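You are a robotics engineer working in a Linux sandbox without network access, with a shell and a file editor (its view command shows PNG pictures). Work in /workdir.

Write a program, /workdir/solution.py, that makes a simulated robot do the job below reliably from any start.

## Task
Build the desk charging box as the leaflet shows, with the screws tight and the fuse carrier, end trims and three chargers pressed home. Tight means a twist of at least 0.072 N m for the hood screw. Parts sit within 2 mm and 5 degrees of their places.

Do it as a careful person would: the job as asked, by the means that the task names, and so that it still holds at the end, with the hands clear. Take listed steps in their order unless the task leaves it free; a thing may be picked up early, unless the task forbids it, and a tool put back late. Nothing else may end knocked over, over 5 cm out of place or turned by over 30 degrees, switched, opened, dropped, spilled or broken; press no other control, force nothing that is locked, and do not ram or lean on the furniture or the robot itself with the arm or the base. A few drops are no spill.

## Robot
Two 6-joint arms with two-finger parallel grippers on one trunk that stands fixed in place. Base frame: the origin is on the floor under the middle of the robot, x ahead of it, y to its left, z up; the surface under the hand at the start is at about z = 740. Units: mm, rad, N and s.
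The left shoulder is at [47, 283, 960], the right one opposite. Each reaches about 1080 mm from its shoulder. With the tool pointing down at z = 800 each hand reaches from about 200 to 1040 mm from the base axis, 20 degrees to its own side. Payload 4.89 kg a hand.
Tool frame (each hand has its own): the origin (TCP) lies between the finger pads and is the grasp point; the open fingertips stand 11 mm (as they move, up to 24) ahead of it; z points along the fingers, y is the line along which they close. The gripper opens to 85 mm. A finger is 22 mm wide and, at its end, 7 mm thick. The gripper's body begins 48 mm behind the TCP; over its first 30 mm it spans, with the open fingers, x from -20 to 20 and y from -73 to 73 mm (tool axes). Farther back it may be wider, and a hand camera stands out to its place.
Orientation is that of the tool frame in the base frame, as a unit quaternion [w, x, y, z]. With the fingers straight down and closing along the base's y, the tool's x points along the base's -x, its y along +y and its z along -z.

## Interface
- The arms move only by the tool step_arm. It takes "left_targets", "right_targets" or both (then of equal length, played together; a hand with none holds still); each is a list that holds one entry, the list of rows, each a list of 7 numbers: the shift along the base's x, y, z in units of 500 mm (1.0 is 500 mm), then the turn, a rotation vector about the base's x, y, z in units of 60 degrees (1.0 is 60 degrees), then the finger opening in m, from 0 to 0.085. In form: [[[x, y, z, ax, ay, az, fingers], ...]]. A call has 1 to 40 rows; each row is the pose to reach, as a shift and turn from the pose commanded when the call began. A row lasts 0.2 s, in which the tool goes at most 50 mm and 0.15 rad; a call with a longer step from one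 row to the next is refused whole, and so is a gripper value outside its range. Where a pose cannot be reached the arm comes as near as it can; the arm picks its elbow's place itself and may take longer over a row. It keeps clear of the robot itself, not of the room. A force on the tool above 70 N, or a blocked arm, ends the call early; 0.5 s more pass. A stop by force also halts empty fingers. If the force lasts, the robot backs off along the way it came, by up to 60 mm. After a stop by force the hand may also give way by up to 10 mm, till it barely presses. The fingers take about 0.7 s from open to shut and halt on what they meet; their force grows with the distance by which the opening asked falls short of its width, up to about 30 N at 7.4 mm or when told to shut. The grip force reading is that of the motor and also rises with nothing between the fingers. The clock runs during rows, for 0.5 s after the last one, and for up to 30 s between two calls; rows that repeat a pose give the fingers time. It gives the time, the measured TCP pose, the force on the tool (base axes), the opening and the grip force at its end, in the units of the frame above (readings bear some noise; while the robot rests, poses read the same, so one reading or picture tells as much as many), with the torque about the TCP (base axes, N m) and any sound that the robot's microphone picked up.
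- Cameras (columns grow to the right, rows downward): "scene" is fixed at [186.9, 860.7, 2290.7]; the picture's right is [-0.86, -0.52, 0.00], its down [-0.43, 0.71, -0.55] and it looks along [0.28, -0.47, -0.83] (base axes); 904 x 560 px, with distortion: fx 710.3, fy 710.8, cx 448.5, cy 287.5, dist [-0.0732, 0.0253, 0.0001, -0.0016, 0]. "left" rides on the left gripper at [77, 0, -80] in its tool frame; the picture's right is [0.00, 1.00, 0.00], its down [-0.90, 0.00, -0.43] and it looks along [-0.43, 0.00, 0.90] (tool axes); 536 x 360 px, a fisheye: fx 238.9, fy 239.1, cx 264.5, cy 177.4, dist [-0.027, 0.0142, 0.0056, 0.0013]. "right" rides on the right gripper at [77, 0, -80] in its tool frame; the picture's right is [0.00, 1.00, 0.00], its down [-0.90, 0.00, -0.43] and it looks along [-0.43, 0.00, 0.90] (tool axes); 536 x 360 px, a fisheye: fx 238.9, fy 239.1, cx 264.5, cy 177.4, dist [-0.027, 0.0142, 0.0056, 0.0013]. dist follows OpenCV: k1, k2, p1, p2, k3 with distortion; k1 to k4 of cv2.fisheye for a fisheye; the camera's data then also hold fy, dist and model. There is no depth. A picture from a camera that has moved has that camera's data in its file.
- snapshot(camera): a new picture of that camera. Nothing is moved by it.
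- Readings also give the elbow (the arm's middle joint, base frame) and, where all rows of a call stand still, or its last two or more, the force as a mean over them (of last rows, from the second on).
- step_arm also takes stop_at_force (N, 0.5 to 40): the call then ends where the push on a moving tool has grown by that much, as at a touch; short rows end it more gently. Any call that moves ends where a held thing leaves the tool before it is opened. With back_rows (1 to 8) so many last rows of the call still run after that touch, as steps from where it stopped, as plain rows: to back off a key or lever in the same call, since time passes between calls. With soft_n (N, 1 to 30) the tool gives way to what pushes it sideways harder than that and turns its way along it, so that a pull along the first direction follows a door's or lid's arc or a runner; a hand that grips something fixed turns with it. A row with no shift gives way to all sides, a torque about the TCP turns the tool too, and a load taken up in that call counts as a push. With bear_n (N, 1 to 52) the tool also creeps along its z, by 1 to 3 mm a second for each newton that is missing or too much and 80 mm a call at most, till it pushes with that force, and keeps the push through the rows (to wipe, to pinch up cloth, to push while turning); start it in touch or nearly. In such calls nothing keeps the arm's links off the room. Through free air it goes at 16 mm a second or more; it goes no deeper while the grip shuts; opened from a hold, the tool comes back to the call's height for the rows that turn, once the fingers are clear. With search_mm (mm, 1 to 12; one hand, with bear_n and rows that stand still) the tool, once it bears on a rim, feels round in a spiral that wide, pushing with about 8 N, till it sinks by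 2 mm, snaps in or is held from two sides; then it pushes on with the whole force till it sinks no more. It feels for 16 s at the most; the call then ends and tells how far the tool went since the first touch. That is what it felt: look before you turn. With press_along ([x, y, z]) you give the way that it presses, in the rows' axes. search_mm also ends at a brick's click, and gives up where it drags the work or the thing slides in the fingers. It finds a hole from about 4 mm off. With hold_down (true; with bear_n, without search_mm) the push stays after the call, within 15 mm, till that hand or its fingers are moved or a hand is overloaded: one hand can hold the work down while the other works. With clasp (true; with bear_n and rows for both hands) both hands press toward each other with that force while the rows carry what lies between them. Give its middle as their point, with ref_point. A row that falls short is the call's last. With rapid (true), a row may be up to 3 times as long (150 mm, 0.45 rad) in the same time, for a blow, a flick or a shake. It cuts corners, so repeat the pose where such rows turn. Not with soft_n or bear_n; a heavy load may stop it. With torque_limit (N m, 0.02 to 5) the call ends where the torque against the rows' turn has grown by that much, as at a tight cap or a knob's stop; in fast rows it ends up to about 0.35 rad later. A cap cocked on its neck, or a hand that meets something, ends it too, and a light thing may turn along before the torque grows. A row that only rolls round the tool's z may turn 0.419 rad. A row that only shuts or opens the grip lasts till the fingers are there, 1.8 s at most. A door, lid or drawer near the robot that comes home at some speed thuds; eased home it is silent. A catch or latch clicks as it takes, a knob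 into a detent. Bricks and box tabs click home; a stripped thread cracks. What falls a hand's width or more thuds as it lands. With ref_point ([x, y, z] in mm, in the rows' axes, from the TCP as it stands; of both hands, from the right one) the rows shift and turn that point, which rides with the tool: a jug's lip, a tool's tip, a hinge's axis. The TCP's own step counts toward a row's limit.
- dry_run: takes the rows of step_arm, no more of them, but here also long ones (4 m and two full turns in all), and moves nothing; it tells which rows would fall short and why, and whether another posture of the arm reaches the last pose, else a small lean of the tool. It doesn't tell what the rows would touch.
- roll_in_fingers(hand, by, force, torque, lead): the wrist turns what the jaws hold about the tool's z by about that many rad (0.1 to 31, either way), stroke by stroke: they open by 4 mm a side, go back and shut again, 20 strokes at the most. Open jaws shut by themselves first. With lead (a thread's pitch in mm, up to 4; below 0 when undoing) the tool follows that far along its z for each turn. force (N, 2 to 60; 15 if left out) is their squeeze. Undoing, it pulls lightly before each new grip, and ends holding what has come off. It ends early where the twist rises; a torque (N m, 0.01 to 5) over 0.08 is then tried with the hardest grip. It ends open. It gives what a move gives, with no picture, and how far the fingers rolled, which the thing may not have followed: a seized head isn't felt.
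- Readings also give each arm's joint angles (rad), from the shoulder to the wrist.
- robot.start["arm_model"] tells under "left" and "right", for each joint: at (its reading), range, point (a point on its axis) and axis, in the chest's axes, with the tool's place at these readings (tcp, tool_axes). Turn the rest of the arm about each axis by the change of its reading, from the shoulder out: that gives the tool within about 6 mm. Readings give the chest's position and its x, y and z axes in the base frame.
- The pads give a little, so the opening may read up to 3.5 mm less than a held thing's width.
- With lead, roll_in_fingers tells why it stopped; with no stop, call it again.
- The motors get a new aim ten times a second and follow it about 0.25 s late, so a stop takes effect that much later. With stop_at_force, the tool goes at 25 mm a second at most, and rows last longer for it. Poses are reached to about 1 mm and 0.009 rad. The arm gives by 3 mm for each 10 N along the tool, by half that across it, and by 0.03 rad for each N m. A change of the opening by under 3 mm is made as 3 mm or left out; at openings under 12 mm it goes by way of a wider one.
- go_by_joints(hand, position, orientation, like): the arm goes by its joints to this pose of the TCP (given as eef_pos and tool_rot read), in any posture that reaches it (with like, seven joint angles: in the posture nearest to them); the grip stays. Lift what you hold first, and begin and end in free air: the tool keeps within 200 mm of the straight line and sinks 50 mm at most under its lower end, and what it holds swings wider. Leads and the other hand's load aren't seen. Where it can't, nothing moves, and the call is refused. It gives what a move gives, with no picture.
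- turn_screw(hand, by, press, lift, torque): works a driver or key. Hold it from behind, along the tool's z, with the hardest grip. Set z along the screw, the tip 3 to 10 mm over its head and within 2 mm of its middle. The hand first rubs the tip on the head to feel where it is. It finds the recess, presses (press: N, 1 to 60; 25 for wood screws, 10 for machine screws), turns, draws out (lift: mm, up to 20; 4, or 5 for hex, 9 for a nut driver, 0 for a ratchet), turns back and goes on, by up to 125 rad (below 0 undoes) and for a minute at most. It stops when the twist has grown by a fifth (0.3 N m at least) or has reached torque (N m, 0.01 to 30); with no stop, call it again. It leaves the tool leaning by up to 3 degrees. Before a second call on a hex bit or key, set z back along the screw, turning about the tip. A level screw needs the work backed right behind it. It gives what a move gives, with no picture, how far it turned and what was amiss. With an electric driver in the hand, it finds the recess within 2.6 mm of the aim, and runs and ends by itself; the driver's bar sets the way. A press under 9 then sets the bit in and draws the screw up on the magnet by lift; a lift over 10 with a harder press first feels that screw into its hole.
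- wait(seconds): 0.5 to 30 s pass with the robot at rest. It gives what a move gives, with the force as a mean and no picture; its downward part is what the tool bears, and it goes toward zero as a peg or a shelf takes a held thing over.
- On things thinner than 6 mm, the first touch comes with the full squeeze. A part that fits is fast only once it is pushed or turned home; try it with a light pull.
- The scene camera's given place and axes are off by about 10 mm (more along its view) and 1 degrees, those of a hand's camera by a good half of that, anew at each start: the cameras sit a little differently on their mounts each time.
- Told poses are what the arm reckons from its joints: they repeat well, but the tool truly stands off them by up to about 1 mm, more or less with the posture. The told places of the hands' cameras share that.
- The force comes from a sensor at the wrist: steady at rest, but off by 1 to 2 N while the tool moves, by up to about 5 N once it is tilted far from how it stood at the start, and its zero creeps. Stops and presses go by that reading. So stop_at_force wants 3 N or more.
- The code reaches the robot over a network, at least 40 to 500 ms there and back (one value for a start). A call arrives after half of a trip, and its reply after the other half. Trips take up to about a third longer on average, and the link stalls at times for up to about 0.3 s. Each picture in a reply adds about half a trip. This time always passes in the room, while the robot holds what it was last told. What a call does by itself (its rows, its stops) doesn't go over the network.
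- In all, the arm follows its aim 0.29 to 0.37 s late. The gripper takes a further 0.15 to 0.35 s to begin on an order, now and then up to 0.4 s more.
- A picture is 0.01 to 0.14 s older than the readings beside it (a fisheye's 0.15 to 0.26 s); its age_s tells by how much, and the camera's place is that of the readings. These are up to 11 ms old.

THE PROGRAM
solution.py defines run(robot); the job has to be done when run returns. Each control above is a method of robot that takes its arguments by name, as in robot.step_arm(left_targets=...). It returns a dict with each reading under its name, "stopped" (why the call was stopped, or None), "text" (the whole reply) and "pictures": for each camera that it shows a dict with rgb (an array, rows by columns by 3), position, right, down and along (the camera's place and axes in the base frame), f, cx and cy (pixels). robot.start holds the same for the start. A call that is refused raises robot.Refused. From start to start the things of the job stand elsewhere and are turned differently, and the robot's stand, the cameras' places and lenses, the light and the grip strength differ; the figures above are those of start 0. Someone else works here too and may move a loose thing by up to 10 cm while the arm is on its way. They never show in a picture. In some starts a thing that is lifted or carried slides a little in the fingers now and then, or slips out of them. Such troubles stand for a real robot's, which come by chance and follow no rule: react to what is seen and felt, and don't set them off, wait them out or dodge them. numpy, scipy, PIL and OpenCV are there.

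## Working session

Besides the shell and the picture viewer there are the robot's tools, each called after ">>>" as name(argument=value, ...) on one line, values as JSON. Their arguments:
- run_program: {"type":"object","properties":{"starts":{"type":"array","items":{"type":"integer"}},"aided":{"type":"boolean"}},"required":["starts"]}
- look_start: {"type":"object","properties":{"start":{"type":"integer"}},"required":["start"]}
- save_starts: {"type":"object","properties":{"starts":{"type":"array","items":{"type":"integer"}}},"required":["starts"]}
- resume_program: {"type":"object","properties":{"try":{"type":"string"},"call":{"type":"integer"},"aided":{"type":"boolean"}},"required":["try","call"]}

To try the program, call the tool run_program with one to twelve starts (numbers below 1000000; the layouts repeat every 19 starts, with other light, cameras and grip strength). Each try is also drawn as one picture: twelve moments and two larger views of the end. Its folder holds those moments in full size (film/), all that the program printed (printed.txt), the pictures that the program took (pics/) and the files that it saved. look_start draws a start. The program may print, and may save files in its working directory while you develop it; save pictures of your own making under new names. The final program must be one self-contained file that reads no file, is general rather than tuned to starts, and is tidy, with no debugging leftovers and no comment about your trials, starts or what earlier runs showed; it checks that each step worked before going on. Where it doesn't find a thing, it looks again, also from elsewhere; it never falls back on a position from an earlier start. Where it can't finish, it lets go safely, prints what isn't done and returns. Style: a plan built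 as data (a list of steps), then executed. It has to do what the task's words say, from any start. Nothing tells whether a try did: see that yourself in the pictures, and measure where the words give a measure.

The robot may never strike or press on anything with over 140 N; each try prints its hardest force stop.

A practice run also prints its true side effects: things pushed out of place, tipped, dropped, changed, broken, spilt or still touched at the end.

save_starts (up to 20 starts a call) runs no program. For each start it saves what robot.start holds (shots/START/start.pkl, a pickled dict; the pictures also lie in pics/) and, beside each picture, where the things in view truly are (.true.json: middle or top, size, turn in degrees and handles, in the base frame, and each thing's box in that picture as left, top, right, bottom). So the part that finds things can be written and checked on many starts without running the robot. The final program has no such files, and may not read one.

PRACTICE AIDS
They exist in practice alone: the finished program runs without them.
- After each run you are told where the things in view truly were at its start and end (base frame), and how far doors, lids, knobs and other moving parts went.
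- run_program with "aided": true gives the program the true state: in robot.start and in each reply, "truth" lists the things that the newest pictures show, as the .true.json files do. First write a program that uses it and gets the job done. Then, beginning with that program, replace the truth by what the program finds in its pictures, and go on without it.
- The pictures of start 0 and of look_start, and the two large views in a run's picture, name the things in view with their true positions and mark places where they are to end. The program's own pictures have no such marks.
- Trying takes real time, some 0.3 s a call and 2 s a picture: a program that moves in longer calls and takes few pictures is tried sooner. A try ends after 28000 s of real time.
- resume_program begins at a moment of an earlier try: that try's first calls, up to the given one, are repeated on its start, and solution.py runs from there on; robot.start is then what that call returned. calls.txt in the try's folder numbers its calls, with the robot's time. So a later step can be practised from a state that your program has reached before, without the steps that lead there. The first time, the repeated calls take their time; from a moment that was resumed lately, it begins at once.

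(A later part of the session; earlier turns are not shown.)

>>> run_program(starts=[86,87,77,82,83,89,84,92,93,85,88,81], aided=true)

```text
start 86: the program ran to its end; ended at 2271 s after 1050 calls; force stops 0; side effects: none; picture: runs/035_start86/film.png
truly, at the start (base frame, mm): charging box foot middle [668.0, 98.0, 762.0], turned 125.0 degrees; green busbar middle [847.0, 85.0, 767.0], turned -90.0 degrees; brown busbar middle [883.0, 85.0, 771.0], turned -90.0 degrees; blue busbar middle [919.0, 85.0, 771.0], turned -90.0 degrees; fuse block middle [877.0, 358.0, 765.0], turned 79.0 degrees; switch module middle [835.0, 504.0, 774.0], turned -13.0 degrees; socket module middle [949.0, 529.0, 772.0], turned 121.0 degrees; socket module middle [937.0, 448.0, 772.0], turned -85.0 degrees; socket module middle [949.0, 355.0, 772.0], turned 122.0 degrees; usb module middle [744.0, 393.0, 772.0], turned 44.0 degrees; window hood middle [983.0, 85.0, 775.0], turned -90.0 degrees; fuse carrier middle [730.0, 340.0, 758.0], turned -79.0 degrees; hood screw middle [828.0, -209.0, 756.0], turned -155.0 degrees; hood screw middle [767.0, -233.0, 756.0], turned -169.0 degrees; hood screw middle [740.0, -248.0, 760.0], turned -90.0 degrees; hood screw middle [775.0, -373.0, 747.0], turned -99.0 degrees
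truly, at the end (base frame, mm): charging box foot middle [667.0, 96.0, 762.0], turned 125.0 degrees; switch module middle [707.0, 39.0, 770.0], turned -55.0 degrees; socket module middle [649.0, 124.0, 768.0], turned 125.0 degrees; socket module middle [619.0, 166.0, 768.0], turned 125.0 degrees; socket module middle [678.0, 81.0, 768.0], turned 125.0 degrees; usb module middle [589.0, 209.0, 768.0], turned -55.0 degrees; window hood middle [662.0, 103.0, 771.0], turned 125.0 degrees; fuse carrier middle [736.0, -1.0, 776.0], turned 125.0 degrees; end trim middle [759.0, -35.0, 793.0], turned 125.0 degrees; end trim middle [565.0, 241.0, 793.0], turned -55.0 degrees; cube charger middle [678.0, 81.0, 793.0], turned 125.0 degrees; cube charger middle [619.0, 166.0, 793.0], turned 125.0 degrees; cube charger middle [649.0, 124.0, 793.0], turned 125.0 degrees
start screw: the fingers do not get at the screw
BUILT

start 87: the program ran to its end; ended at 2214 s after 1019 calls; force stops 0; side effects: none; picture: runs/035_start87/film.png
truly, at the start (base frame, mm): charging box foot middle [541.0, -56.0, 762.0], turned 118.0 degrees; green busbar middle [697.0, -65.0, 767.0], turned -90.0 degrees; brown busbar middle [733.0, -65.0, 771.0], turned -90.0 degrees; blue busbar middle [769.0, -65.0, 771.0], turned -90.0 degrees; fuse block middle [670.0, 296.0, 765.0], turned -23.0 degrees; switch module middle [706.0, 407.0, 768.0], turned -101.0 degrees; socket module middle [819.0, 395.0, 766.0], turned -41.0 degrees; socket module middle [878.0, 293.0, 762.0], turned 178.0 degrees; socket module middle [567.0, 318.0, 772.0], turned -43.0 degrees; usb module middle [677.0, 224.0, 772.0], turned 35.0 degrees; window hood middle [824.0, 42.0, 775.0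], turned -88.0 degrees; fuse carrier middle [615.0, 205.0, 758.0], turned -73.0 degrees; hood screw middle [573.0, -343.0, 760.0], turned -80.0 degrees; hood screw middle [579.0, -377.0, 760.0], turned -80.0 degrees; hood screw middle [585.0, -410.0, 760.0], turned -80.0 degrees; hood screw middle [589.0, -496.0, 755.0], turned -99.0 degrees
truly, at the end (base frame, mm): charging box foot middle [536.0, -57.0, 762.0], turned 118.0 degrees; switch module middle [569.0, -119.0, 770.0], turned 118.0 degrees; socket module middle [520.0, -26.0, 768.0], turned 118.0 degrees; socket module middle [496.0, 18.0, 768.0], turned 118.0 degrees; socket module middle [545.0, -73.0, 768.0], turned 118.0 degrees; usb module middle [470.0, 65.0, 768.0], turned -62.0 degrees; window hood middle [531.0, -49.0, 771.0], turned 118.0 degrees; fuse carrier middle [592.0, -162.0, 776.0], turned 118.0 degrees; end trim middle [451.0, 100.0, 793.0], turned 118.0 degrees; end trim middle [611.0, -198.0, 793.0], turned 119.0 degrees; cube charger middle [520.0, -26.0, 793.0], turned 118.0 degrees; cube charger middle [545.0, -73.0, 793.0], turned 118.0 degrees; cube charger middle [496.0, 18.0, 793.0], turned 118.0 degrees
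start screw: the fingers do not get at the screw
start screw: the fingers do not get at the screw
BUILT

start 77: the program ran to its end; ended at 2190 s after 1066 calls; force stops 0; side effects: none; picture: runs/035_start77/film.png
truly, at the start (base frame, mm): charging box foot middle [600.0, -14.0, 762.0], turned -92.0 degrees; green busbar middle [697.0, -15.0, 767.0], turned -90.0 degrees; brown busbar middle [733.0, -15.0, 771.0], turned -90.0 degrees; blue busbar middle [769.0, -15.0, 771.0], turned -90.0 degrees; fuse block middle [729.0, 235.0, 765.0], turned -178.0 degrees; switch module middle [707.0, 418.0, 774.0], turned 36.0 degrees; socket module middle [801.0, 438.0, 766.0], turned 144.0 degrees; socket module middle [811.0, 349.0, 772.0], turned 52.0 degrees; socket module middle [564.0, 315.0, 766.0], turned -86.0 degrees; usb module middle [644.0, 294.0, 772.0], turned -95.0 degrees; window hood middle [833.0, -15.0, 775.0], turned -90.0 degrees; fuse carrier middle [562.0, 217.0, 754.0], turned -102.0 degrees; hood screw middle [680.0, -294.0, 755.0], turned 54.0 degrees; hood screw middle [590.0, -314.0, 760.0], turned -90.0 degrees; hood screw middle [676.0, -339.0, 755.0], turned -144.0 degrees; hood screw middle [582.0, -486.0, 743.0], turned -38.0 degrees
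truly, at the end (base frame, mm): charging box foot middle [599.0, -14.0, 762.0], turned -92.0 degrees; fuse block middle [604.0, 104.0, 761.0], turned 88.0 degrees; switch module middle [602.0, 55.0, 770.0], turned -92.0 degrees; socket module middle [597.0, -100.0, 768.0], turned -92.0 degrees; socket module middle [600.0, 4.0, 768.0], turned -92.0 degrees; socket module middle [599.0, -48.0, 768.0], turned -92.0 degrees; usb module middle [595.0, -153.0, 768.0], turned 88.0 degrees; window hood middle [600.0, -24.0, 771.0], turned -92.0 degrees; fuse carrier middle [604.0, 104.0, 776.0], turned 88.0 degrees; hood screw middle [608.0, -193.0, 783.0], turned -6.0 degrees; hood screw middle [578.0, -192.0, 783.0], turned 135.0 degrees; end trim middle [605.0, 144.0, 793.0], turned 88.0 degrees; end trim middle [594.0, -193.0, 793.0], turned -92.0 degrees; cube charger middle [597.0, -100.0, 793.0], turned -92.0 degrees; cube charger middle [599.0, -48.0, 793.0], turned -92.0 degrees; cube charger middle [600.0, 4.0, 793.0], turned -92.0 degrees
fit fuse carrier: the fuse carrier does not show where it was
fit socket: the socket left the fingers
start screw: the screw left the fingers
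fit trim: the trim does not show where it was
BUILT

start 82: the program ran to its end; ended at 2641 s after 1131 calls; force stops 1, the hardest at 70 N; side effects: none; picture: runs/035_start82/film.png
truly, at the start (base frame, mm): charging box foot middle [557.0, -35.0, 762.0], turned -85.0 degrees; green busbar middle [697.0, -15.0, 767.0], turned -90.0 degrees; brown busbar middle [733.0, -15.0, 771.0], turned -90.0 degrees; blue busbar middle [769.0, -15.0, 771.0], turned -90.0 degrees; fuse block middle [584.0, 356.0, 765.0], turned -36.0 degrees; switch module middle [706.0, 433.0, 768.0], turned -154.0 degrees; socket module middle [811.0, 419.0, 772.0], turned 44.0 degrees; socket module middle [795.0, 330.0, 772.0], turned -90.0 degrees; socket module middle [795.0, 265.0, 772.0], turned -90.0 degrees; usb module middle [702.0, 293.0, 772.0], turned 99.0 degrees; window hood middle [833.0, -15.0, 775.0], turned -90.0 degrees; fuse carrier middle [695.0, 206.0, 746.0], turned 103.0 degrees; hood screw middle [557.0, -274.0, 743.0], turned -94.0 degrees; hood screw middle [679.0, -295.0, 755.0], turned -146.0 degrees; hood screw middle [594.0, -459.0, 755.0], turned 114.0 degrees; end trim middle [647.0, -300.0, 758.0], turned 0.0 degrees
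truly, at the end (base frame, mm): charging box foot middle [558.0, -37.0, 762.0], turned -85.0 degrees; fuse block middle [549.0, 81.0, 761.0], turned -85.0 degrees; switch module middle [553.0, 33.0, 770.0], turned 95.0 degrees; socket module middle [557.0, -18.0, 768.0], turned -85.0 degrees; socket module middle [562.0, -70.0, 768.0], turned -85.0 degrees; usb module middle [570.0, -174.0, 768.0], turned 95.0 degrees; window hood middle [559.0, -46.0, 771.0], turned -86.0 degrees; fuse carrier middle [549.0, 81.0, 776.0], turned -86.0 degrees; end trim middle [572.0, -214.0, 793.0], turned 94.0 degrees; end trim middle [546.0, 123.0, 793.0], turned 94.0 degrees; cube charger middle [566.0, -122.0, 793.0], turned -85.0 degrees; cube charger middle [562.0, -70.0, 793.0], turned -85.0 degrees; cube charger middle [557.0, -18.0, 793.0], turned -85.0 degrees
fit brown bar: the brown bar left the fingers
fit blue bar: the blue bar has slid too far in the fingers
fit hood: the hood left the fingers
start screw: the screw left the fingers
start screw: the screw left the fingers
start screw: the screw left the fingers
fit trim: the trim left the fingers
BUILT

start 83: the program ran to its end; ended at 2113 s after 986 calls; force stops 0; side effects: none; picture: runs/035_start83/film.png
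truly, at the start (base frame, mm): charging box foot middle [551.0, -59.0, 762.0], turned 84.0 degrees; green busbar middle [747.0, -65.0, 767.0], turned -90.0 degrees; brown busbar middle [783.0, -65.0, 771.0], turned -90.0 degrees; blue busbar middle [819.0, -65.0, 771.0], turned -90.0 degrees; fuse block middle [670.0, 268.0, 765.0], turned 32.0 degrees; switch module middle [727.0, 359.0, 774.0], turned 163.0 degrees; socket module middle [864.0, 369.0, 772.0], turned -78.0 degrees; socket module middle [848.0, 285.0, 772.0], turned -87.0 degrees; socket module middle [852.0, 220.0, 772.0], turned -87.0 degrees; usb module middle [664.0, 121.0, 761.0], turned 118.0 degrees; window hood middle [883.0, -65.0, 775.0], turned -90.0 degrees; fuse carrier middle [697.0, 210.0, 758.0], turned 41.0 degrees; hood screw middle [640.0, -330.0, 760.0], turned -90.0 degrees; hood screw middle [640.0, -398.0, 760.0], turned -90.0 degrees; hood screw middle [737.0, -512.0, 756.0], turned 16.0 degrees; end trim middle [697.0, -350.0, 758.0], turned 0.0 degrees
truly, at the end (base frame, mm): charging box foot middle [552.0, -61.0, 762.0], turned 84.0 degrees; switch module middle [544.0, -130.0, 770.0], turned 83.0 degrees; socket module middle [556.0, -26.0, 768.0], turned 84.0 degrees; socket module middle [551.0, -78.0, 768.0], turned 84.0 degrees; usb module middle [567.0, 76.0, 768.0], turned 84.0 degrees; window hood middle [553.0, -52.0, 771.0], turned 83.0 degrees; fuse carrier middle [539.0, -178.0, 776.0], turned 83.0 degrees; end trim middle [534.0, -220.0, 793.0], turned 83.0 degrees; end trim middle [573.0, 116.0, 793.0], turned 83.0 degrees; cube charger middle [562.0, 25.0, 793.0], turned 84.0 degrees; cube charger middle [556.0, -26.0, 793.0], turned 84.0 degrees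; cube charger middle [551.0, -78.0, 793.0], turned 84.0 degrees
fit socket: the socket left the fingers
start screw: the screw left the fingers
tighten screw: the screw did not come tight
BUILT

start 89: the program ran to its end; ended at 2175 s after 902 calls; force stops 0; side effects: none; picture: runs/035_start89/film.png
truly, at the start (base frame, mm): charging box foot middle [590.0, -44.0, 762.0], turned 99.0 degrees; green busbar middle [797.0, -65.0, 767.0], turned -90.0 degrees; brown busbar middle [833.0, -65.0, 771.0], turned -90.0 degrees; blue busbar middle [869.0, -65.0, 771.0], turned -90.0 degrees; fuse block middle [654.0, 304.0, 761.0], turned -173.0 degrees; switch module middle [866.0, 268.0, 774.0], turned -18.0 degrees; socket module middle [706.0, 390.0, 766.0], turned -128.0 degrees; socket module middle [792.0, 260.0, 772.0], turned 125.0 degrees; socket module middle [900.0, 185.0, 772.0], turned -61.0 degrees; usb module middle [746.0, 98.0, 760.0], turned 91.0 degrees; window hood middle [933.0, -65.0, 775.0], turned -90.0 degrees; fuse carrier middle [691.0, 156.0, 746.0], turned 38.0 degrees; hood screw middle [690.0, -330.0, 760.0], turned -90.0 degrees; hood screw middle [690.0, -364.0, 760.0], turned -90.0 degrees; hood screw middle [690.0, -398.0, 760.0], turned -90.0 degrees; end trim middle [744.0, -338.0, 758.0], turned -97.0 degrees
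truly, at the end (base frame, mm): charging box foot middle [591.0, -44.0, 762.0], turned 99.0 degrees; switch module middle [603.0, -113.0, 770.0], turned -81.0 degrees; socket module middle [587.0, -10.0, 768.0], turned 99.0 degrees; socket module middle [595.0, -61.0, 768.0], turned 99.0 degrees; socket module middle [579.0, 41.0, 768.0], turned 99.0 degrees; usb module middle [571.0, 92.0, 768.0], turned -81.0 degrees; window hood middle [591.0, -35.0, 771.0], turned 99.0 degrees; fuse carrier middle [610.0, -161.0, 776.0], turned 99.0 degrees; end trim middle [617.0, -202.0, 793.0], turned -81.0 degrees; end trim middle [565.0, 132.0, 793.0], turned 99.0 degrees; cube charger middle [579.0, 41.0, 793.0], turned 99.0 degrees; cube charger middle [587.0, -10.0, 793.0], turned 99.0 degrees; cube charger middle [595.0, -61.0, 793.0], turned 99.0 degrees
fit socket: the socket left the fingers
BUILT

start 84: the program ran to its end; ended at 1995 s after 934 calls; force stops 0; side effects: none; picture: runs/035_start84/film.png
truly, at the start (base frame, mm): charging box foot middle [520.0, 78.0, 762.0], turned -62.0 degrees; green busbar middle [697.0, 85.0, 767.0], turned -90.0 degrees; brown busbar middle [733.0, 85.0, 771.0], turned -90.0 degrees; blue busbar middle [769.0, 85.0, 771.0], turned -90.0 degrees; fuse block middle [626.0, 488.0, 765.0], turned -15.0 degrees; switch module middle [728.0, 494.0, 774.0], turned 130.0 degrees; socket module middle [795.0, 495.0, 772.0], turned -90.0 degrees; socket module middle [845.0, 431.0, 766.0], turned -70.0 degrees; socket module middle [760.0, 299.0, 767.0], turned -90.0 degrees; usb module middle [576.0, 396.0, 772.0], turned -26.0 degrees; window hood middle [833.0, 85.0, 775.0], turned -90.0 degrees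; fuse carrier middle [611.0, 307.0, 746.0], turned -120.0 degrees; hood screw middle [751.0, -137.0, 743.0], turned 87.0 degrees; hood screw middle [557.0, -201.0, 748.0], turned -126.0 degrees; hood screw middle [590.0, -248.0, 760.0], turned -90.0 degrees; end trim middle [647.0, -200.0, 758.0], turned 0.0 degrees
truly, at the end (base frame, mm): charging box foot middle [521.0, 77.0, 762.0], turned -63.0 degrees; switch module middle [489.0, 138.0, 770.0], turned 117.0 degrees; socket module middle [513.0, 92.0, 768.0], turned -63.0 degrees; socket module middle [537.0, 47.0, 768.0], turned -63.0 degrees; socket module middle [561.0, 1.0, 768.0], turned -63.0 degrees; usb module middle [584.0, -46.0, 768.0], turned -63.0 degrees; window hood middle [526.0, 68.0, 771.0], turned -63.0 degrees; fuse carrier middle [467.0, 181.0, 776.0], turned 118.0 degrees; end trim middle [448.0, 218.0, 793.0], turned 117.0 degrees; end trim middle [603.0, -82.0, 793.0], turned -63.0 degrees; cube charger middle [513.0, 92.0, 793.0], turned -63.0 degrees; cube charger middle [561.0, 1.0, 793.0], turned -63.0 degrees; cube charger middle [537.0, 47.0, 793.0], turned -63.0 degrees
truly, parts that move: way bar (green end pushed in: it drives in; red: o slides from -5 (shut) to 5 (open) mm: 5 at the start, 5 to 5 on the way, 5 at the end
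fit switch: the fingers did not close on the switch
fit socket: the socket does not show where it was
BUILT

start 92: the program ran to its end; ended at 2313 s after 1006 calls; force stops 0; side effects: none; picture: runs/035_start92/film.png
truly, at the start (base frame, mm): charging box foot middle [627.0, 120.0, 762.0], turned -110.0 degrees; green busbar middle [791.0, 76.0, 767.0], turned -89.0 degrees; brown busbar middle [827.0, 76.0, 771.0], turned -89.0 degrees; blue busbar middle [863.0, 77.0, 771.0], turned -89.0 degrees; fuse block middle [691.0, 547.0, 760.0], turned -53.0 degrees; switch module middle [807.0, 592.0, 766.0], turned 100.0 degrees; socket module middle [895.0, 495.0, 772.0], turned -90.0 degrees; socket module middle [830.0, 452.0, 772.0], turned -179.0 degrees; socket module middle [895.0, 365.0, 772.0], turned -90.0 degrees; usb module middle [795.0, 380.0, 772.0], turned -90.0 degrees; window hood middle [927.0, 78.0, 775.0], turned -89.0 degrees; fuse carrier middle [677.0, 371.0, 758.0], turned -154.0 degrees; hood screw middle [832.0, -145.0, 748.0], turned 53.0 degrees; hood screw middle [690.0, -214.0, 760.0], turned -90.0 degrees; hood screw middle [737.0, -249.0, 756.0], turned -117.0 degrees; hood screw middle [657.0, -314.0, 743.0], turned -81.0 degrees
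truly, at the end (base frame, mm): charging box foot middle [628.0, 121.0, 762.0], turned -110.0 degrees; fuse block middle [669.0, 232.0, 761.0], turned 70.0 degrees; switch module middle [652.0, 187.0, 770.0], turned -110.0 degrees; socket module middle [616.0, 89.0, 768.0], turned -110.0 degrees; socket module middle [634.0, 137.0, 768.0], turned -110.0 degrees; socket module middle [599.0, 40.0, 768.0], turned -110.0 degrees; usb module middle [581.0, -9.0, 768.0], turned 70.0 degrees; window hood middle [625.0, 113.0, 771.0], turned -110.0 degrees; fuse carrier middle [669.0, 232.0, 776.0], turned -110.0 degrees; hood screw middle [697.0, 266.0, 783.0], turned 157.0 degrees; hood screw middle [669.0, 276.0, 783.0], turned -104.0 degrees; end trim middle [727.0, 206.0, 746.0], turned -39.0 degrees; end trim middle [747.0, -295.0, 758.0], turned 0.0 degrees; cube charger middle [827.0, -192.0, 778.0], turned -90.0 degrees; cube charger middle [827.0, -260.0, 778.0], turned -90.0 degrees; cube charger middle [827.0, -328.0, 778.0], turned -90.0 degrees
fit socket: the socket left the fingers
fit socket: the socket does not sit in its seat
start screw: the screw left the fingers
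fit trim: the trim does not sit in its seat
fit trim: the trim does not show where it was
fit trim: the fingers did not close on the trim
fit trim: the fingers did not close on the trim
fit trim: the fingers did not close on the trim
fit trim: the fingers did not close on the trim
fit trim: the fingers did not close on the trim
fit trim: the fingers do not get at the trim
fit trim: the fingers do not get at the trim
fit trim: the fingers do not get at the trim
LEFT 10

start 93: the program ran to its end; ended at 1963 s after 911 calls; force stops 0; side effects: none; picture: runs/035_start93/film.png
truly, at the start (base frame, mm): charging box foot middle [678.0, 42.0, 762.0], turned -75.0 degrees; green busbar middle [797.0, 35.0, 767.0], turned -90.0 degrees; brown busbar middle [833.0, 35.0, 771.0], turned -90.0 degrees; blue busbar middle [869.0, 35.0, 771.0], turned -90.0 degrees; fuse block middle [900.0, 348.0, 765.0], turned 50.0 degrees; switch module middle [813.0, 400.0, 774.0], turned 46.0 degrees; socket module middle [848.0, 483.0, 766.0], turned 18.0 degrees; socket module middle [728.0, 513.0, 762.0], turned 95.0 degrees; socket module middle [939.0, 488.0, 766.0], turned 128.0 degrees; usb module middle [751.0, 297.0, 772.0], turned 93.0 degrees; window hood middle [935.0, 93.0, 775.0], turned 92.0 degrees; fuse carrier middle [690.0, 353.0, 758.0], turned -45.0 degrees; hood screw middle [784.0, -260.0, 756.0], turned 148.0 degrees; hood screw middle [690.0, -264.0, 760.0], turned -90.0 degrees; hood screw middle [753.0, -298.0, 756.0], turned 165.0 degrees; hood screw middle [692.0, -400.0, 756.0], turned -54.0 degrees
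truly, at the end (base frame, mm): charging box foot middle [679.0, 42.0, 762.0], turned -75.0 degrees; switch module middle [661.0, 109.0, 770.0], turned -75.0 degrees; socket module middle [675.0, 59.0, 768.0], turned -75.0 degrees; socket module middle [701.0, -41.0, 768.0], turned -75.0 degrees; socket module middle [688.0, 9.0, 768.0], turned -75.0 degrees; usb module middle [715.0, -92.0, 768.0], turned 105.0 degrees; window hood middle [682.0, 33.0, 771.0], turned -75.0 degrees; fuse carrier middle [648.0, 156.0, 776.0], turned -75.0 degrees; end trim middle [726.0, -131.0, 793.0], turned -75.0 degrees; end trim middle [638.0, 196.0, 793.0], turned 105.0 degrees; cube charger middle [688.0, 9.0, 793.0], turned -75.0 degrees; cube charger middle [701.0, -41.0, 793.0], turned -75.0 degrees; cube charger middle [675.0, 59.0, 793.0], turned -75.0 degrees
BUILT

start 85: the program ran to its end; ended at 2207 s after 956 calls; force stops 0; side effects: none; picture: runs/035_start85/film.png
truly, at the start (base frame, mm): charging box foot middle [623.0, -61.0, 762.0], turned -90.0 degrees; green busbar middle [747.0, -65.0, 767.0], turned -90.0 degrees; brown busbar middle [783.0, -65.0, 771.0], turned -90.0 degrees; blue busbar middle [819.0, -65.0, 771.0], turned -90.0 degrees; fuse block middle [813.0, 292.0, 765.0], turned -18.0 degrees; switch module middle [711.0, 315.0, 774.0], turned 3.0 degrees; socket module middle [775.0, 389.0, 766.0], turned 150.0 degrees; socket module middle [766.0, 210.0, 772.0], turned -57.0 degrees; socket module middle [845.0, 180.0, 772.0], turned -73.0 degrees; usb module middle [606.0, 198.0, 766.0], turned 46.0 degrees; window hood middle [873.0, -83.0, 775.0], turned 90.0 degrees; fuse carrier middle [669.0, 160.0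, 746.0], turned 60.0 degrees; hood screw middle [640.0, -330.0, 760.0], turned -90.0 degrees; hood screw middle [604.0, -323.0, 743.0], turned 178.0 degrees; hood screw middle [640.0, -398.0, 760.0], turned -90.0 degrees; hood screw middle [597.0, -520.0, 743.0], turned -160.0 degrees
truly, at the end (base frame, mm): charging box foot middle [623.0, -61.0, 762.0], turned -91.0 degrees; switch module middle [624.0, 8.0, 770.0], turned -91.0 degrees; socket module middle [623.0, -146.0, 768.0], turned -91.0 degrees; socket module middle [624.0, -42.0, 768.0], turned -91.0 degrees; socket module middle [623.0, -94.0, 768.0], turned -91.0 degrees; usb module middle [622.0, -198.0, 768.0], turned 89.0 degrees; window hood middle [624.0, -70.0, 771.0], turned -90.0 degrees; fuse carrier middle [625.0, 57.0, 776.0], turned -91.0 degrees; end trim middle [622.0, -239.0, 793.0], turned 89.0 degrees; end trim middle [625.0, 99.0, 793.0], turned 90.0 degrees; cube charger middle [623.0, -146.0, 793.0], turned -91.0 degrees; cube charger middle [623.0, -94.0, 793.0], turned -91.0 degrees; cube charger middle [624.0, -42.0, 793.0], turned -91.0 degrees
start screw: the screw left the fingers
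BUILT

start 88: the program ran to its end; ended at 2306 s after 1055 calls; force stops 0; side effects: none; picture: runs/035_start88/film.png
truly, at the start (base frame, mm): charging box foot middle [556.0, -12.0, 762.0], turned 76.0 degrees; green busbar middle [697.0, -15.0, 767.0], turned -90.0 degrees; brown busbar middle [733.0, -15.0, 771.0], turned -90.0 degrees; blue busbar middle [769.0, -15.0, 771.0], turned -90.0 degrees; fuse block middle [575.0, 418.0, 765.0], turned 2.0 degrees; switch module middle [678.0, 399.0, 774.0], turned 83.0 degrees; socket module middle [796.0, 404.0, 772.0], turned -59.0 degrees; socket module middle [721.0, 276.0, 772.0], turned -15.0 degrees; socket module middle [782.0, 249.0, 772.0], turned -95.0 degrees; usb module middle [643.0, 244.0, 772.0], turned 17.0 degrees; window hood middle [833.0, -15.0, 775.0], turned -90.0 degrees; fuse carrier middle [557.0, 245.0, 758.0], turned -116.0 degrees; hood screw middle [619.0, -276.0, 756.0], turned 72.0 degrees; hood screw middle [590.0, -348.0, 760.0], turned -90.0 degrees; end trim middle [658.0, -276.0, 758.0], turned 157.0 degrees; end trim middle [647.0, -395.0, 758.0], turned 0.0 degrees
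truly, at the end (base frame, mm): charging box foot middle [557.0, -11.0, 762.0], turned 75.0 degrees; switch module middle [539.0, -79.0, 770.0], turned -105.0 degrees; socket module middle [579.0, 73.0, 768.0], turned 75.0 degrees; usb module middle [593.0, 123.0, 768.0], turned 75.0 degrees; window hood middle [560.0, -1.0, 771.0], turned 75.0 degrees; fuse carrier middle [527.0, -125.0, 776.0], turned 75.0 degrees; end trim middle [603.0, 162.0, 793.0], turned -105.0 degrees; end trim middle [516.0, -165.0, 793.0], turned 75.0 degrees; cube charger middle [579.0, 73.0, 793.0], turned 75.0 degrees; cube charger middle [566.0, 23.0, 793.0], turned 75.0 degrees; cube charger middle [553.0, -28.0, 793.0], turned 75.0 degrees
truly, parts that move: way bar (green end pushed in: it drives in; red: o slides from -5 (shut) to 5 (open) mm: 5 at the start, 5 to 5 on the way, 5 at the end
fit blue bar: the blue bar does not sit in its seat
start screw: the screw left the fingers
BUILT

start 81: the program ran to its end; ended at 1984 s after 873 calls; force stops 0; side effects: none; picture: runs/035_start81/film.png
truly, at the start (base frame, mm): charging box foot middle [526.0, 99.0, 762.0], turned 73.0 degrees; green busbar middle [697.0, 85.0, 767.0], turned -90.0 degrees; brown busbar middle [733.0, 85.0, 771.0], turned -90.0 degrees; blue busbar middle [769.0, 85.0, 771.0], turned -90.0 degrees; fuse block middle [584.0, 521.0, 765.0], turned -133.0 degrees; switch module middle [842.0, 322.0, 768.0], turned -119.0 degrees; socket module middle [795.0, 495.0, 772.0], turned -90.0 degrees; socket module middle [795.0, 430.0, 772.0], turned -90.0 degrees; socket module middle [620.0, 445.0, 772.0], turned -90.0 degrees; usb module middle [695.0, 380.0, 772.0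], turned -90.0 degrees; window hood middle [833.0, 85.0, 775.0], turned -90.0 degrees; fuse carrier middle [673.0, 336.0, 758.0], turned -91.0 degrees; hood screw middle [590.0, -180.0, 760.0], turned -90.0 degrees; hood screw middle [590.0, -214.0, 760.0], turned -90.0 degrees; hood screw middle [590.0, -248.0, 760.0], turned -90.0 degrees; hood screw middle [558.0, -381.0, 743.0], turned -89.0 degrees
truly, at the end (base frame, mm): charging box foot middle [526.0, 99.0, 762.0], turned 72.0 degrees; switch module middle [505.0, 32.0, 770.0], turned -108.0 degrees; socket module middle [521.0, 82.0, 768.0], turned 72.0 degrees; socket module middle [553.0, 181.0, 768.0], turned 72.0 degrees; socket module middle [537.0, 132.0, 768.0], turned 72.0 degrees; usb module middle [568.0, 230.0, 768.0], turned -108.0 degrees; window hood middle [529.0, 108.0, 771.0], turned 72.0 degrees; fuse carrier middle [490.0, -14.0, 776.0], turned 72.0 degrees; end trim middle [478.0, -53.0, 793.0], turned 73.0 degrees; end trim middle [581.0, 269.0, 793.0], turned 72.0 degrees; cube charger middle [521.0, 82.0, 793.0], turned 72.0 degrees; cube charger middle [537.0, 132.0, 793.0], turned 72.0 degrees; cube charger middle [553.0, 181.0, 793.0], turned 72.0 degrees
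BUILT
```

```bash
cd /workdir; n=$(grep -an "STEP fit trim" runs/035_start92/log.txt | head -1 | cut -d: -f1); tail -n +$n runs/035_start92/log.txt | grep -av "step_arm [0-9]*  [lr] .* t [0-9.]*  $" | cut -c1-210 | head -75
```

```text
[864 2499s] STEP fit trim (-160, 0, 47.0) 0
[864 2500s] take trim left 22.0 [ 0.   6.3 29.5] y90.0 t165.0 7.0
[868 2510s]     picture 219 left
[868 2510s]   confirm 0.88 [-0.28  0.25 -0.05] [ 0.  -0.   0.1]
[869 2512s]     settle [ 0.2 -0.   0.1]
[870 2513s]     settle [-0.1  0.4 -0.3]
[871 2515s]     step_arm 5 {'stop_at_force': 5} l [746.9, -193.3, 781.8] F[0.2, 0.2, 0.1] M[-0.06, 0.07, 0.01] w36.0 g0.1 t 2009.0  
[874 2520s]     picture 220 left
[874 2520s]   firm 0.10 free 0.21 [ 0.01 -4.59  8.52] [ 8.4  0.  -0. ]
[874 2520s]   in hand 0.21 [ 0.01 -4.77  8.57] [ 8.4  0.  -0. ]
[876 2525s]     picture 221 left
[876 2526s]   firm 0.19 free 0.26 [ 0.   -5.45  4.88] [ 8.1  0.  -0. ]
[876 2526s]   in hand 0.26 [ 0.   -5.41  4.87] [ 8.1  0.  -0. ]
[876 2526s]   box 0.75 [-1.77 -0.23 -0.02] [ 0.  -0.   0.1]
[876 2526s]   mate [-0.37 -0.24 -0.04] [ 0.  -0.  -0.1]
[877 2528s]     settle [ 0.1 -0.1 19. ]
[878 2530s]     settle [-0.2  0.1 -0.2]
[879 2531s]     picture 222 left
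[879 2531s]   firm 0.25 free 0.42 [  0.03   1.27 -13.8 ] [ 8.4 -0.  -0. ]
[879 2531s]   in hand 0.42 [  0.02   1.39 -13.84] [ 8.4 -0.  -0. ]
[879 2532s]   box 0.74 [-0.29 -0.06 -0.  ] [ 0.  -0.   0.1]
[879 2532s]   mate [-0.33 -0.33 -0.04] [ 0.  -0.  -0.1]
[880 2534s]     settle [  0.1  -0.6 -12.7]
[881 2536s]     settle [-0.2  0.5  0.2]
[882 2538s]     settle [ 0.3 -0.1 -0.6]
[883 2540s]     picture 223 left
[883 2540s]   firm 0.20 free 0.32 [ 0.08  0.24 -4.41] [-14.8  -0.   -0.2]
[883 2540s]   in hand 0.32 [ 0.08  0.17 -4.39] [-14.8  -0.   -0.2]
[883 2540s]   box 0.73 [ 0.28  0.14 -0.03] [ 0.  -0.   0.1]
[883 2540s]   mate [-0.55 -0.24 -0.03] [ 0. -0. -0.]
[884 2543s]     settle [ 0.2 -0.  -6.3]
[885 2545s]     settle [-0.  -0.   0.3]
[886 2546s]     picture 224 left
[886 2546s]   firm 0.27 free 0.34 [-0.    3.57  1.11] [-8.8 -0.  -0.1]
[886 2546s]   in hand 0.34 [-0.01  4.33  0.99] [-8.8 -0.  -0.1]
[886 2547s]   box 0.77 [ 0.2   0.11 -0.01] [ 0.  -0.  -0.1]
[886 2547s]   mate [-0.66 -0.23 -0.03] [ 0.   0.  -0.1]
[887 2549s]     settle [-0.7 -0.2  2.8]
[888 2551s]     settle [ 0.5  0.4 -0.3]
[889 2552s]     settle [-0.  -0.2 -0.1]
[890 2555s]     step_arm 8 {'stop_at_force': 5} l [695.3, 267.8, 828.8] F[0.6, -0.9, -0.6] M[0.09, 0.12, 0.01] w22.5 g30.8 t 2041.5  
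[890 2555s]   touch [-0.2  0.1 -3.8]
[891 2559s]     step_arm 10 {'bear_n': 8, 'press_along': [0, 0, -1]} l [696.5, 267.8, 823.0] F[2.3, -2.8, 7.1] M[0.11, 0.23, 0.01] w21.9 g31.2 t 2044.5  
[891 2559s]   bear [ 1.   0.1 -9.6] [ 2.3 -2.8  7.1]
[892 2564s]     step_arm 10 {'bear_n': 16, 'press_along': [0, 0, -1]} l [697.7, 267.6, 821.9] F[5.0, -2.3, 14.9] M[0.09, 0.12, 0.03] w21.9 g31.1 t 2047.4  
[892 2564s]   bear 16 [  2.2  -0.1 -10.7] [ 5.  -2.3 14.9]
[893 2570s]     step_arm 10 {'bear_n': 24, 'press_along': [0, 0, -1]} l [698.6, 266.9, 817.6] F[2.2, -1.7, 23.0] M[0.06, 0.01, 0.04] w21.9 g30.6 t 2050.4  
[893 2570s]   bear 24 [  3.1  -0.8 -15. ] [ 2.2 -1.7 23. ]
[897 2576s]     picture 225 left
[900 2581s]     picture 226 left
[900 2582s]   box 0.73 [-0.07 -0.09  0.04] [-0.  0.  0.]
[900 2582s] SEAT trim 0.15 at seat 0.04 [-1.9  -3.63  8.77] [ 0.  -5.6  0. ]
[902 2585s]     picture 227 left
[905 2590s]     picture 228 left
[905 2591s]   box 0.73 [-0.15  0.09  0.09] [-0.  0.  0.]
[905 2591s] SEAT trim 0.16 at seat 0.04 [-1.87 -3.6   8.74] [-0.  -5.8 -0. ]
[905 2591s] TROUBLE fit trim the trim does not sit in its seat
[905 2591s] STEP fit trim (-160, 0, 47.0) 1
[906 2592s]     wait  {'seconds': 0.5} l [710.4, 250.1, 856.5] F[0.6, -0.8, -1.2] M[0.07, 0.13, 0.01] w85.2 g0.2 r [399.8, -320.1, 1219.4] F[-0.8, 0.1, 1.6] M[-0.02, -0.13, 0.01] w85.2 g0.0 t 2076.8  
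[908 2595s]     picture 229 left
[911 2600s]     picture 230 left
[911 2602s] examine trim 0.42 [689.5 281.4 796.8] y130.8 t80.4
[911 2603s] take trim left 56.0 [-5.1  0.  25. ] y180.0 t165.0 7.0
[914 2610s]     picture 231 left
[914 2610s]   confirm 0.16 [-1.07 -3.73 -0.07] [-0.6  0.2  0.1]
[914 2610s] TROUBLE fit trim the trim does not show where it was
[914 2610s] STEP fit trim (-160, 0, 47.0) 2
[915 2611s]     wait  {'seconds': 0.5} l [723.4, 357.2, 832.3] F[0.8, -0.4, -0.3] M[-0.06, 0.11, -0.06] w70.5 g0.0 r [399.8, -320.1, 1219.4] F[-0.3, -0.2, 1.0] M[0.04, -0.07, 0.02] w85.2 g0.0 t 2096.4  
[918 2617s]     picture 232 left
[920 2621s]     picture 233 left
[920 2622s] examine trim 0.51 [689.1 289.9 778.6] y68.3 t52.3
[920 2623s] take trim left 56.0 [ 0.  0. 23.] y-0.0 t180.0 7.0
[924 2632s]     picture 234 left
[924 2632s]   confirm 0.30 [-0.76  0.34 -0.47] [-0.2  0.   0.2]
[925 2633s]     settle [-0.7 -0.5 -0.2]
```

```bash
cd /workdir; cat src/k_hands.py
```

```text
# ---------------------------------------------------------------- taking, handing over and setting down

IN_FINGERS = (4, 0.2, 4, 0.01, 0.1, 0.01)
HELD_FIRMLY = (2, 0.1, 0.03, 0.004, 0.002, 0.004)
ATTITUDES = np.array([pose(rotation) for rotation in Rotation.random(1500, random_state=0).as_matrix()])


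@dataclass(eq=False)
class Pick:
    arm: Arm
    grasp: Grasp
    play: float                 # how far each finger stands off while the hand is open
    cost: float
    target: np.ndarray = None   # where the thing is to be set down


def awkwardness(arm, tool):
    joints = arm.solve(tool)
    return (180 - tilt(tool)) / 90 + 0.05 * abs(joints[5]) + 0.3 * (abs(joints[5]) > 2.7) + max(0.0, 0.4 - joints[2])


def cheapest(picks):
    return sorted((pick for pick in picks if pick), key=lambda pick: pick.cost)


class Hands(Finder):
    """Picks things up, passes them from hand to hand and sets them down."""

    def whim(self, arm):
        """An extra cost that makes a step which keeps failing try the other hand and other grasps."""
        return (self.troubles > 1) * (1.5 * (arm is self.arms[self.troubles % 2]) + 0.3 * self.rng.random())

    def pick_with(self, arm, grasp, place, obstacles):
        """The way to take a thing that lies at this place with this grasp, or None."""
        tool = place @ grasp.tool
        if tilt(tool) < 105 or not all(self.posture_fits(arm, way, obstacles) for way in (tool, back(tool, 35), moved(tool, 20 * Z))):
            return None
        for play in (7.0, 4.5, 3.0):
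            room = swept_hand(grasp.width, play).at(moved(tool, grasp.grounded * 1.5 * Z)).clearance(obstacles, 5)
            if room > 1.5:
                tightness = (7 - play) / 12 + (5 - room) / 12
                return Pick(arm, grasp, play, grasp.cost + awkwardness(arm, tool) + tightness + self.whim(arm))
        return None

    def hold_with(self, arm, grasp, target, obstacles):
        """The way to set a thing down at the target with this grasp, or None."""
        tool = target @ grasp.tool
        ways = tool, moved(tool, 45 * Z), back(tool, 35)
        if tilt(tool) < 105 or not all(self.posture_fits(arm, way, obstacles) for way in ways):
            return None
        for play in (4.0, 2.5):
            if swept_hand(grasp.width, play).at(tool).clearance(obstacles, 5) > 1.2:
                return Pick(arm, grasp, play, grasp.cost + awkwardness(arm, tool) + (4 - play) / 10, target)
        return None

    def picks(self, thing, obstacles=None):
        obstacles = obstacles or self.obstacles(thing)
        if thing.kind == "screw":
            grasps = head_grasps() if tilt(thing.place) < 30 else screw_grasps(thing.place)
        else:
            grasps = grasps_of(thing.kind)
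        return cheapest(self.pick_with(arm, grasp, thing.place, obstacles) for arm in self.arms for grasp in grasps)

    def holds(self, thing, ways):
        """Of these pairs of grasp and target, those that a hand can manage."""
        obstacles = self.obstacles(thing)
        return cheapest(self.hold_with(arm, grasp, target, obstacles) for arm in self.arms for grasp, target in ways)

    def close_on(self, thing, pick):
        arm, grasp = pick.arm, pick.grasp
        tool = thing.place @ grasp.tool
        nearest = carry(inverse(tool) @ thing.place, thing.shape.bulk.corners())[..., 2].min()
        near = back(tool, min(max(0.0, finger_reach(grasp.width) - nearest) + 6, gap(arm.tool, tool)[0]))
        stopped = arm.slide(near)
        if not stopped:
            arm.settle(near, tool[:3, 2], 0.5 if thing.kind == "screw" else 0.8)
            stopped = arm.feel(back(tool, -6.0 * grasp.grounded), pace=1.5 if thing.kind == "screw" else 5)
        if stopped and gap(arm.tool, tool)[0] > (4.5 if grasp.grounded else 2.5):
            self.back_out(arm, 45)
            thing.doubtful = True
            raise Trouble(f"the fingers met something on their way to the {thing.kind}")
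        if grasp.grounded:
            arm.bear(8)
        off = (inverse(tool) @ arm.tool)[:3, 3]
        arm.fingers(0)
        width = arm.opening + 1 if grasp.rough else grasp.width
        if not arm.holds(width):
            arm.fingers(grasp.width + 2 * pick.play)
            self.back_out(arm, 45)
            thing.doubtful = True
            raise Trouble(f"the fingers did not close on the {thing.kind}")
        arm.held, arm.grip, arm.width = thing, grasp.tool @ shift(off[0], 0, off[2]), width
        thing.seat, thing.fast = None, False

    def take(self, thing, pick):
        arm = pick.arm
        log("take", thing.kind, arm.name, pick.grasp.width, desc(pick.grasp.tool), pick.play)
        arm.asked = min(OPEN, pick.grasp.width + 2 * pick.play)
        tool, obstacles = thing.place @ pick.grasp.tool, self.obstacles(thing)
        ways = (35,) if thing.kind == "screw" else (65, 50, 35)
        self.go(arm, next(back(tool, d) for d in ways if d == 35 or self.posture_fits(arm, back(tool, d), obstacles)))
        self.confirm(thing, self.picture(arm))
        self.close_on(thing, pick)
        self.lift(arm, 75 if thing.kind == "driver" else 35)
        if not pick.grasp.rough:
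            self.check_hold(arm)

    def lift(self, arm, height):
        joints = self.raised(arm, arm.tool, arm.tool[2, 3] + height)
        if joints is not None:
            arm.slide(arm.forward(joints), pace=15)

    def check_hold(self, arm, view=None):
        """Makes sure that the thing is still in the fingers, and finds how it sits there."""
        thing, view = arm.held, view or self.picture(arm)
        place, pads = view.tool @ inverse(arm.grip), view.tool @ shift(z=finger_reach(arm.width) - 10)
        if thing.kind == "screw":
            seen = glints(carry(place, (0, 0, 8)), 14, [view], None)
            score, place = fit_screw(place, seen, (2, 0.2, 0.3, 0.002, 0.002, 0.002), view.tool)
        elif thing.kind == "driver":
            moves = displacements(pads, steps(6, 2), [0], steps(12, 1.5) + 3, Y, steps(6, 1.5))
            score, place = hunt(thing.shape, place, [view], None, moves, (4, 2, 4, 0.03, 0.1, 0.03), view.tool)
        elif thing.kind.endswith("bar"):
            return
        else:
            moves = displacements(pads, steps(9, 1.5), [0], steps(9, 1.5) + 3, Y, steps(12, 4))
            firm = refine(thing.shape, place, [view], None, HELD_FIRMLY, view.tool, (4, 3, 2, 1.5))
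            score, place = hunt(thing.shape, place, [view], None, moves, IN_FINGERS, view.tool)
            log("  firm %.2f free %.2f" % (support(thing.shape, firm, [view]), score), rel(firm, place))
            if score < 1.12 * support(thing.shape, firm, [view]) + 0.02:
                score, place = support(thing.shape, firm, [view]), firm
        log("  in hand %.2f" % score, rel(view.tool @ inverse(arm.grip), place))
        if score > 0.3:
            arm.grip = inverse(place) @ view.tool

    def let_go(self, arm, play):
        thing, arm.held = arm.held, None
        thing.place, thing.doubtful = arm.tool @ inverse(arm.grip), True
        arm.fingers(arm.width + 2 * play)
        self.back_out(arm, 40)

    def back_out(self, arm, distance):
        for way in (distance, 0.75 * distance, 0.5 * distance):
            if arm.solve(back(arm.tool, way)) is not None:
                return arm.slide(back(arm.tool, way), pace=20)
        return self.lift(arm, distance)

    # ---- from hand to hand

    def meeting(self, thing, giver, grasp, taker):
        """A pose of the thing at which both hands can hold it, or None."""
        held, wanted = grasp.tool, taker.grasp.tool
        giving = Boxes.union([hand_boxes(grasp.width), swept_hand(grasp.width, 4)]).at(held)
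        if giving.clearance(swept_hand(taker.grasp.width, 5).at(wanted), 5) < 1.5:
            return None
        obstacles, trials = self.obstacles(thing), []
        pointing = np.array([(ATTITUDES @ tool)[:, :3, 2] for tool in (held, wanted)])
        facing = (pointing[0] - pointing[1])[:, 1] * giver.sign
        front = carry(self.table[0], (self.table[1][0], 0, 0))[0]
        spots = (front + 170, 0, 930), (front + 170, 0, 1010), (min(front + 280, 640), 0, 1000)
        for attitude, spot in itertools.product(ATTITUDES[(pointing[..., 2].max(0) < 0.42) & (facing > -0.2)], spots):
            place = moved(attitude, spot) @ shift(*-thing.shape.middle)
            tools = (giver, place @ held), (taker.arm, place @ wanted)
            postures = [arm.solve(tool) for arm, tool in tools]
            if all(joints is not None for joints in postures):
                cost = sum(((180 - tilt(tool)) / 90) ** 2 + 0.3 * (joints[4] - np.pi / 2) ** 2 + 0.03 * joints[5] ** 2
                           for (_, tool), joints in zip(tools, postures))
                trials.append((cost + spot[2] / 500, place, tools, postures))
        for _, place, tools, postures in sorted(trials, key=lambda trial: trial[0])[:60]:
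            links = [arm.links(joints) for (arm, _), joints in zip(tools, postures)]
            hands = [hand_boxes(OPEN).at(tool) for _, tool in tools]
            if (links[0].clearance(links[1], 60) > 45
                    and all(a.clearance(b, 30) > 20 for a, b in zip(links, hands[::-1]))
                    and Boxes.union([*hands, thing.shape.bulk.at(place)]).clearance(obstacles) > 25
                    and all(self.posture_fits(arm, back(tool, d), obstacles, 20) for arm, tool in tools for d in (0, 80))):
                return place
        return None

    def feel_head(self, arm, screw, grasp):
        """Touches the head of a screw that the other hand holds out, as a camera does not tell its depth well enough."""
        tool = screw.place @ grasp.tool
        touching = back(tool, SCREW_LENGTH - HEAD_HELD_FROM + finger_reach(0) - finger_reach(HEAD))
        arm.asked = 0.0
        self.go(arm, back(tool, 25), alone=False)
        arm.slide(back(touching, 5), pace=8)
        if not arm.feel(back(touching, -8), pace=0.7):
            self.back_out(arm, 45)
            raise Trouble("the other hand does not find the screw's head")
        log("  head felt", (inverse(touching) @ arm.tool)[:3, 3].round(1))
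        screw.place = screw.place @ shift(z=-(inverse(touching) @ arm.tool)[2, 3])
        self.back_out(arm, 8)

    def hand_over(self, giver, taker, place):
        thing, arm = giver.held, taker.arm
        log("hand over to", taker.grasp.width, desc(taker.grasp.tool), "at", desc(place))
        self.go(giver, place @ giver.grip)
        self.check_hold(giver)
        thing.place = giver.tool @ inverse(giver.grip)
        tool, views = thing.place @ taker.grasp.tool, []
        if thing.kind == "screw":
            self.feel_head(arm, thing, taker.grasp)
            arm.fingers(HEAD + 10)
            score, seen = fit_screw(thing.place, glints(thing.centre, 14, [self.picture(arm)], None),
                                    (3, 3, 0.01, 0.01, 0.01, 0.01), thing.place, (2, 1.2, 0.5, 0.1))
        else:
            arm.asked = min(OPEN, taker.grasp.width + 10)
            for roll in (-50 * np.sign(arm.solve(tool)[5] + 1e-6), 0):
                with contextlib.suppress(NoWay):
                    self.go(arm, back(tool, 60) @ turn(Z, roll), alone=False)
                    views.append(self.picture(arm))
            score, seen = self.adjust(thing, views, None, (3, 3, 3, 0.03, 0.03, 0.03))
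        log("  taker sees %.2f" % score, rel(thing.place, seen))
        if score < 0.3 * 0.8 ** self.troubles or gap(arm.tool, tool)[0] > 70:
            raise Trouble(f"the other hand does not get at the {thing.kind}")
        thing.place = seen
        self.close_on(thing, Pick(arm, taker.grasp, 5.0, 0.0))
        giver.held = None
        giver.fingers(giver.width + 8)
        self.back_out(giver, 70)
        self.check_hold(arm)

    # ---- getting a thing into the right hold

    def present_hold(self, arm, target):
        """The way to set the held thing down at the target as it now sits in the fingers, or None."""
        return self.hold_with(arm, Grasp(arm.grip, arm.width, 0.0), target, self.obstacles(arm.held))

    def fetch(self, thing, holds):
        """Gets the thing into a hand by one of these holds. Gives that hold."""
        if not holds:
            raise Trouble(f"no hand has room to set the {thing.kind} in its place")
        arm = self.holder(thing)
        if arm is not None and self.troubles < 2:
            for hold in holds:
                if (hold.arm is arm and arm.holds(hold.grasp.width) and max(gap(hold.grasp.tool, arm.grip)) < 10
                        and self.present_hold(arm, hold.target)):
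                    return hold
        self.free_hands()
        for _ in range(4):
            self.locate(thing)
            obstacles = self.obstacles(thing)
            direct = [(self.pick_with(hold.arm, hold.grasp, thing.place, obstacles), hold) for hold in holds]
            direct = [(pick, hold) for pick, hold in direct if pick]
            if direct:
                pick, hold = min(direct, key=lambda pair: pair[0].cost + pair[1].cost)
                self.take(thing, pick)
                return hold
            picks = self.picks(thing)
            pairs = [(pick, hold) for pick in picks[:80] for hold in holds[:60]
                     if pick.arm is not hold.arm and not pick.grasp.rough and not hold.grasp.grounded]
            for pick, hold in sorted(pairs, key=lambda pair: pair[0].cost + pair[1].cost)[:1500]:
                place = self.meeting(thing, pick.arm, pick.grasp, hold)
                if place is not None:
                    self.take(thing, pick)
                    self.hand_over(pick.arm, hold, place)
                    return hold
            self.free_up(thing, picks)
        raise Trouble(f"the {thing.kind} cannot be got into a useful hold")

    def free_up(self, thing, picks):
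        """Moves the thing to a free spot or, where no finger gets at it, moves a part that is in the way."""
        if not picks:
            near = sorted((other for other in self.lying(thing) if other.seat is None and other.kind in PARTS),
                          key=lambda other: other.shape.bulk.at(other.place).distances(thing.centre).min())[:3]
            blocker = next((other for other in near if self.picks(thing, self.obstacles(thing, other))), None)
            if blocker is None:
                thing.doubtful = True
                raise Trouble(f"the fingers do not get at the {thing.kind}")
            self.locate(blocker)
            thing, picks = blocker, self.picks(blocker)
        for pick in picks[:12]:
            if self.parking(thing, pick.arm, pick.grasp):
                self.take(thing, pick)
                return self.set_aside(pick.arm)
        raise Trouble(f"there is no way to move the {thing.kind} aside")

    def parking(self, thing, arm, grasp):
        """A hold that lays the thing on a free part of the table, upright if that can be, or None."""
        obstacles = self.obstacles(thing)
        standing = obstacles.only(obstacles.corners()[..., 2].max(1) > TABLE + 1)
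        frame, xs, ys = self.table
        spots = carry(frame, grid(np.arange(xs[0] + 70, xs[1], 30), np.arange(ys[0] + 50, ys[1] - 70, 30), [TABLE + 10]).reshape(-1, 3))
        room = standing.distances(spots).min(1)
        handy = np.linalg.norm(spots - (560, -300 * arm.sign, TABLE), axis=1) + 4 * np.maximum(0, 110 - room)
        spots = spots[room > 65][np.argsort(handy[room > 65])]
        small = thing.kind == "screw"
        if small:
            rests = [DOWN @ inverse(grasp.tool)]
        else:
            rests = sorted(map(pose, CUBE_TURNS), key=lambda rest: 30 * (tilt(rest) > 1) - tilt(rest @ grasp.tool))
            rests = [rest for rest in rests if tilt(rest @ grasp.tool) > 115
                     and abs(rest[2, :3]) @ (thing.shape.high - thing.shape.low) < 60]
        for rest, spot, yaw in itertools.product(rests[:8], spots[:40:2], (0, 90, -90, 180)):
            target = turn(Z, yaw - heading(rest @ grasp.tool @ inverse(DOWN))) @ pose(rest[:3, :3])
            corners = thing.shape.bulk.at(target).corners().reshape(-1, 3)
            lowest = min(corners[:, 2].min(), finger_boxes(grasp.width).at(target @ grasp.tool).bottom() - 2 if small else np.inf)
            target[:3, 3] = (*(spot - corners.mean(0))[:2], TABLE - lowest)
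            if thing.shape.bulk.at(target).clearance(standing, 40) > 35:
                hold = self.hold_with(arm, grasp, target, obstacles)
                if hold:
                    return hold
        return None

    def free_hands(self):
        for arm in self.arms:
            if arm.held is not None:
                self.set_aside(arm)

    def set_aside(self, arm):
        thing = arm.held
        hold = self.parking(thing, arm, Grasp(arm.grip, arm.width, 0.0))
        if hold is None:
            raise Trouble(f"there is no free spot for the {thing.kind}")
        log("set aside", thing.kind, desc(hold.target))
        tool = hold.target @ arm.grip
        self.go(arm, moved(tool, 30 * Z))
        if not arm.feel(moved(tool, 8 * Z), pace=5):
            arm.feel(moved(tool, -8 * Z), pace=1)
        self.let_go(arm, hold.play)

    def put_down(self, arm):
        """Lowers a held thing onto whatever is under it and lets go."""
        if arm.held is not None:
            arm.feel(moved(arm.tool, (TABLE - arm.load().at(arm.tool).bottom() - 8) * Z), pace=2)
            self.let_go(arm, 5.0)
```

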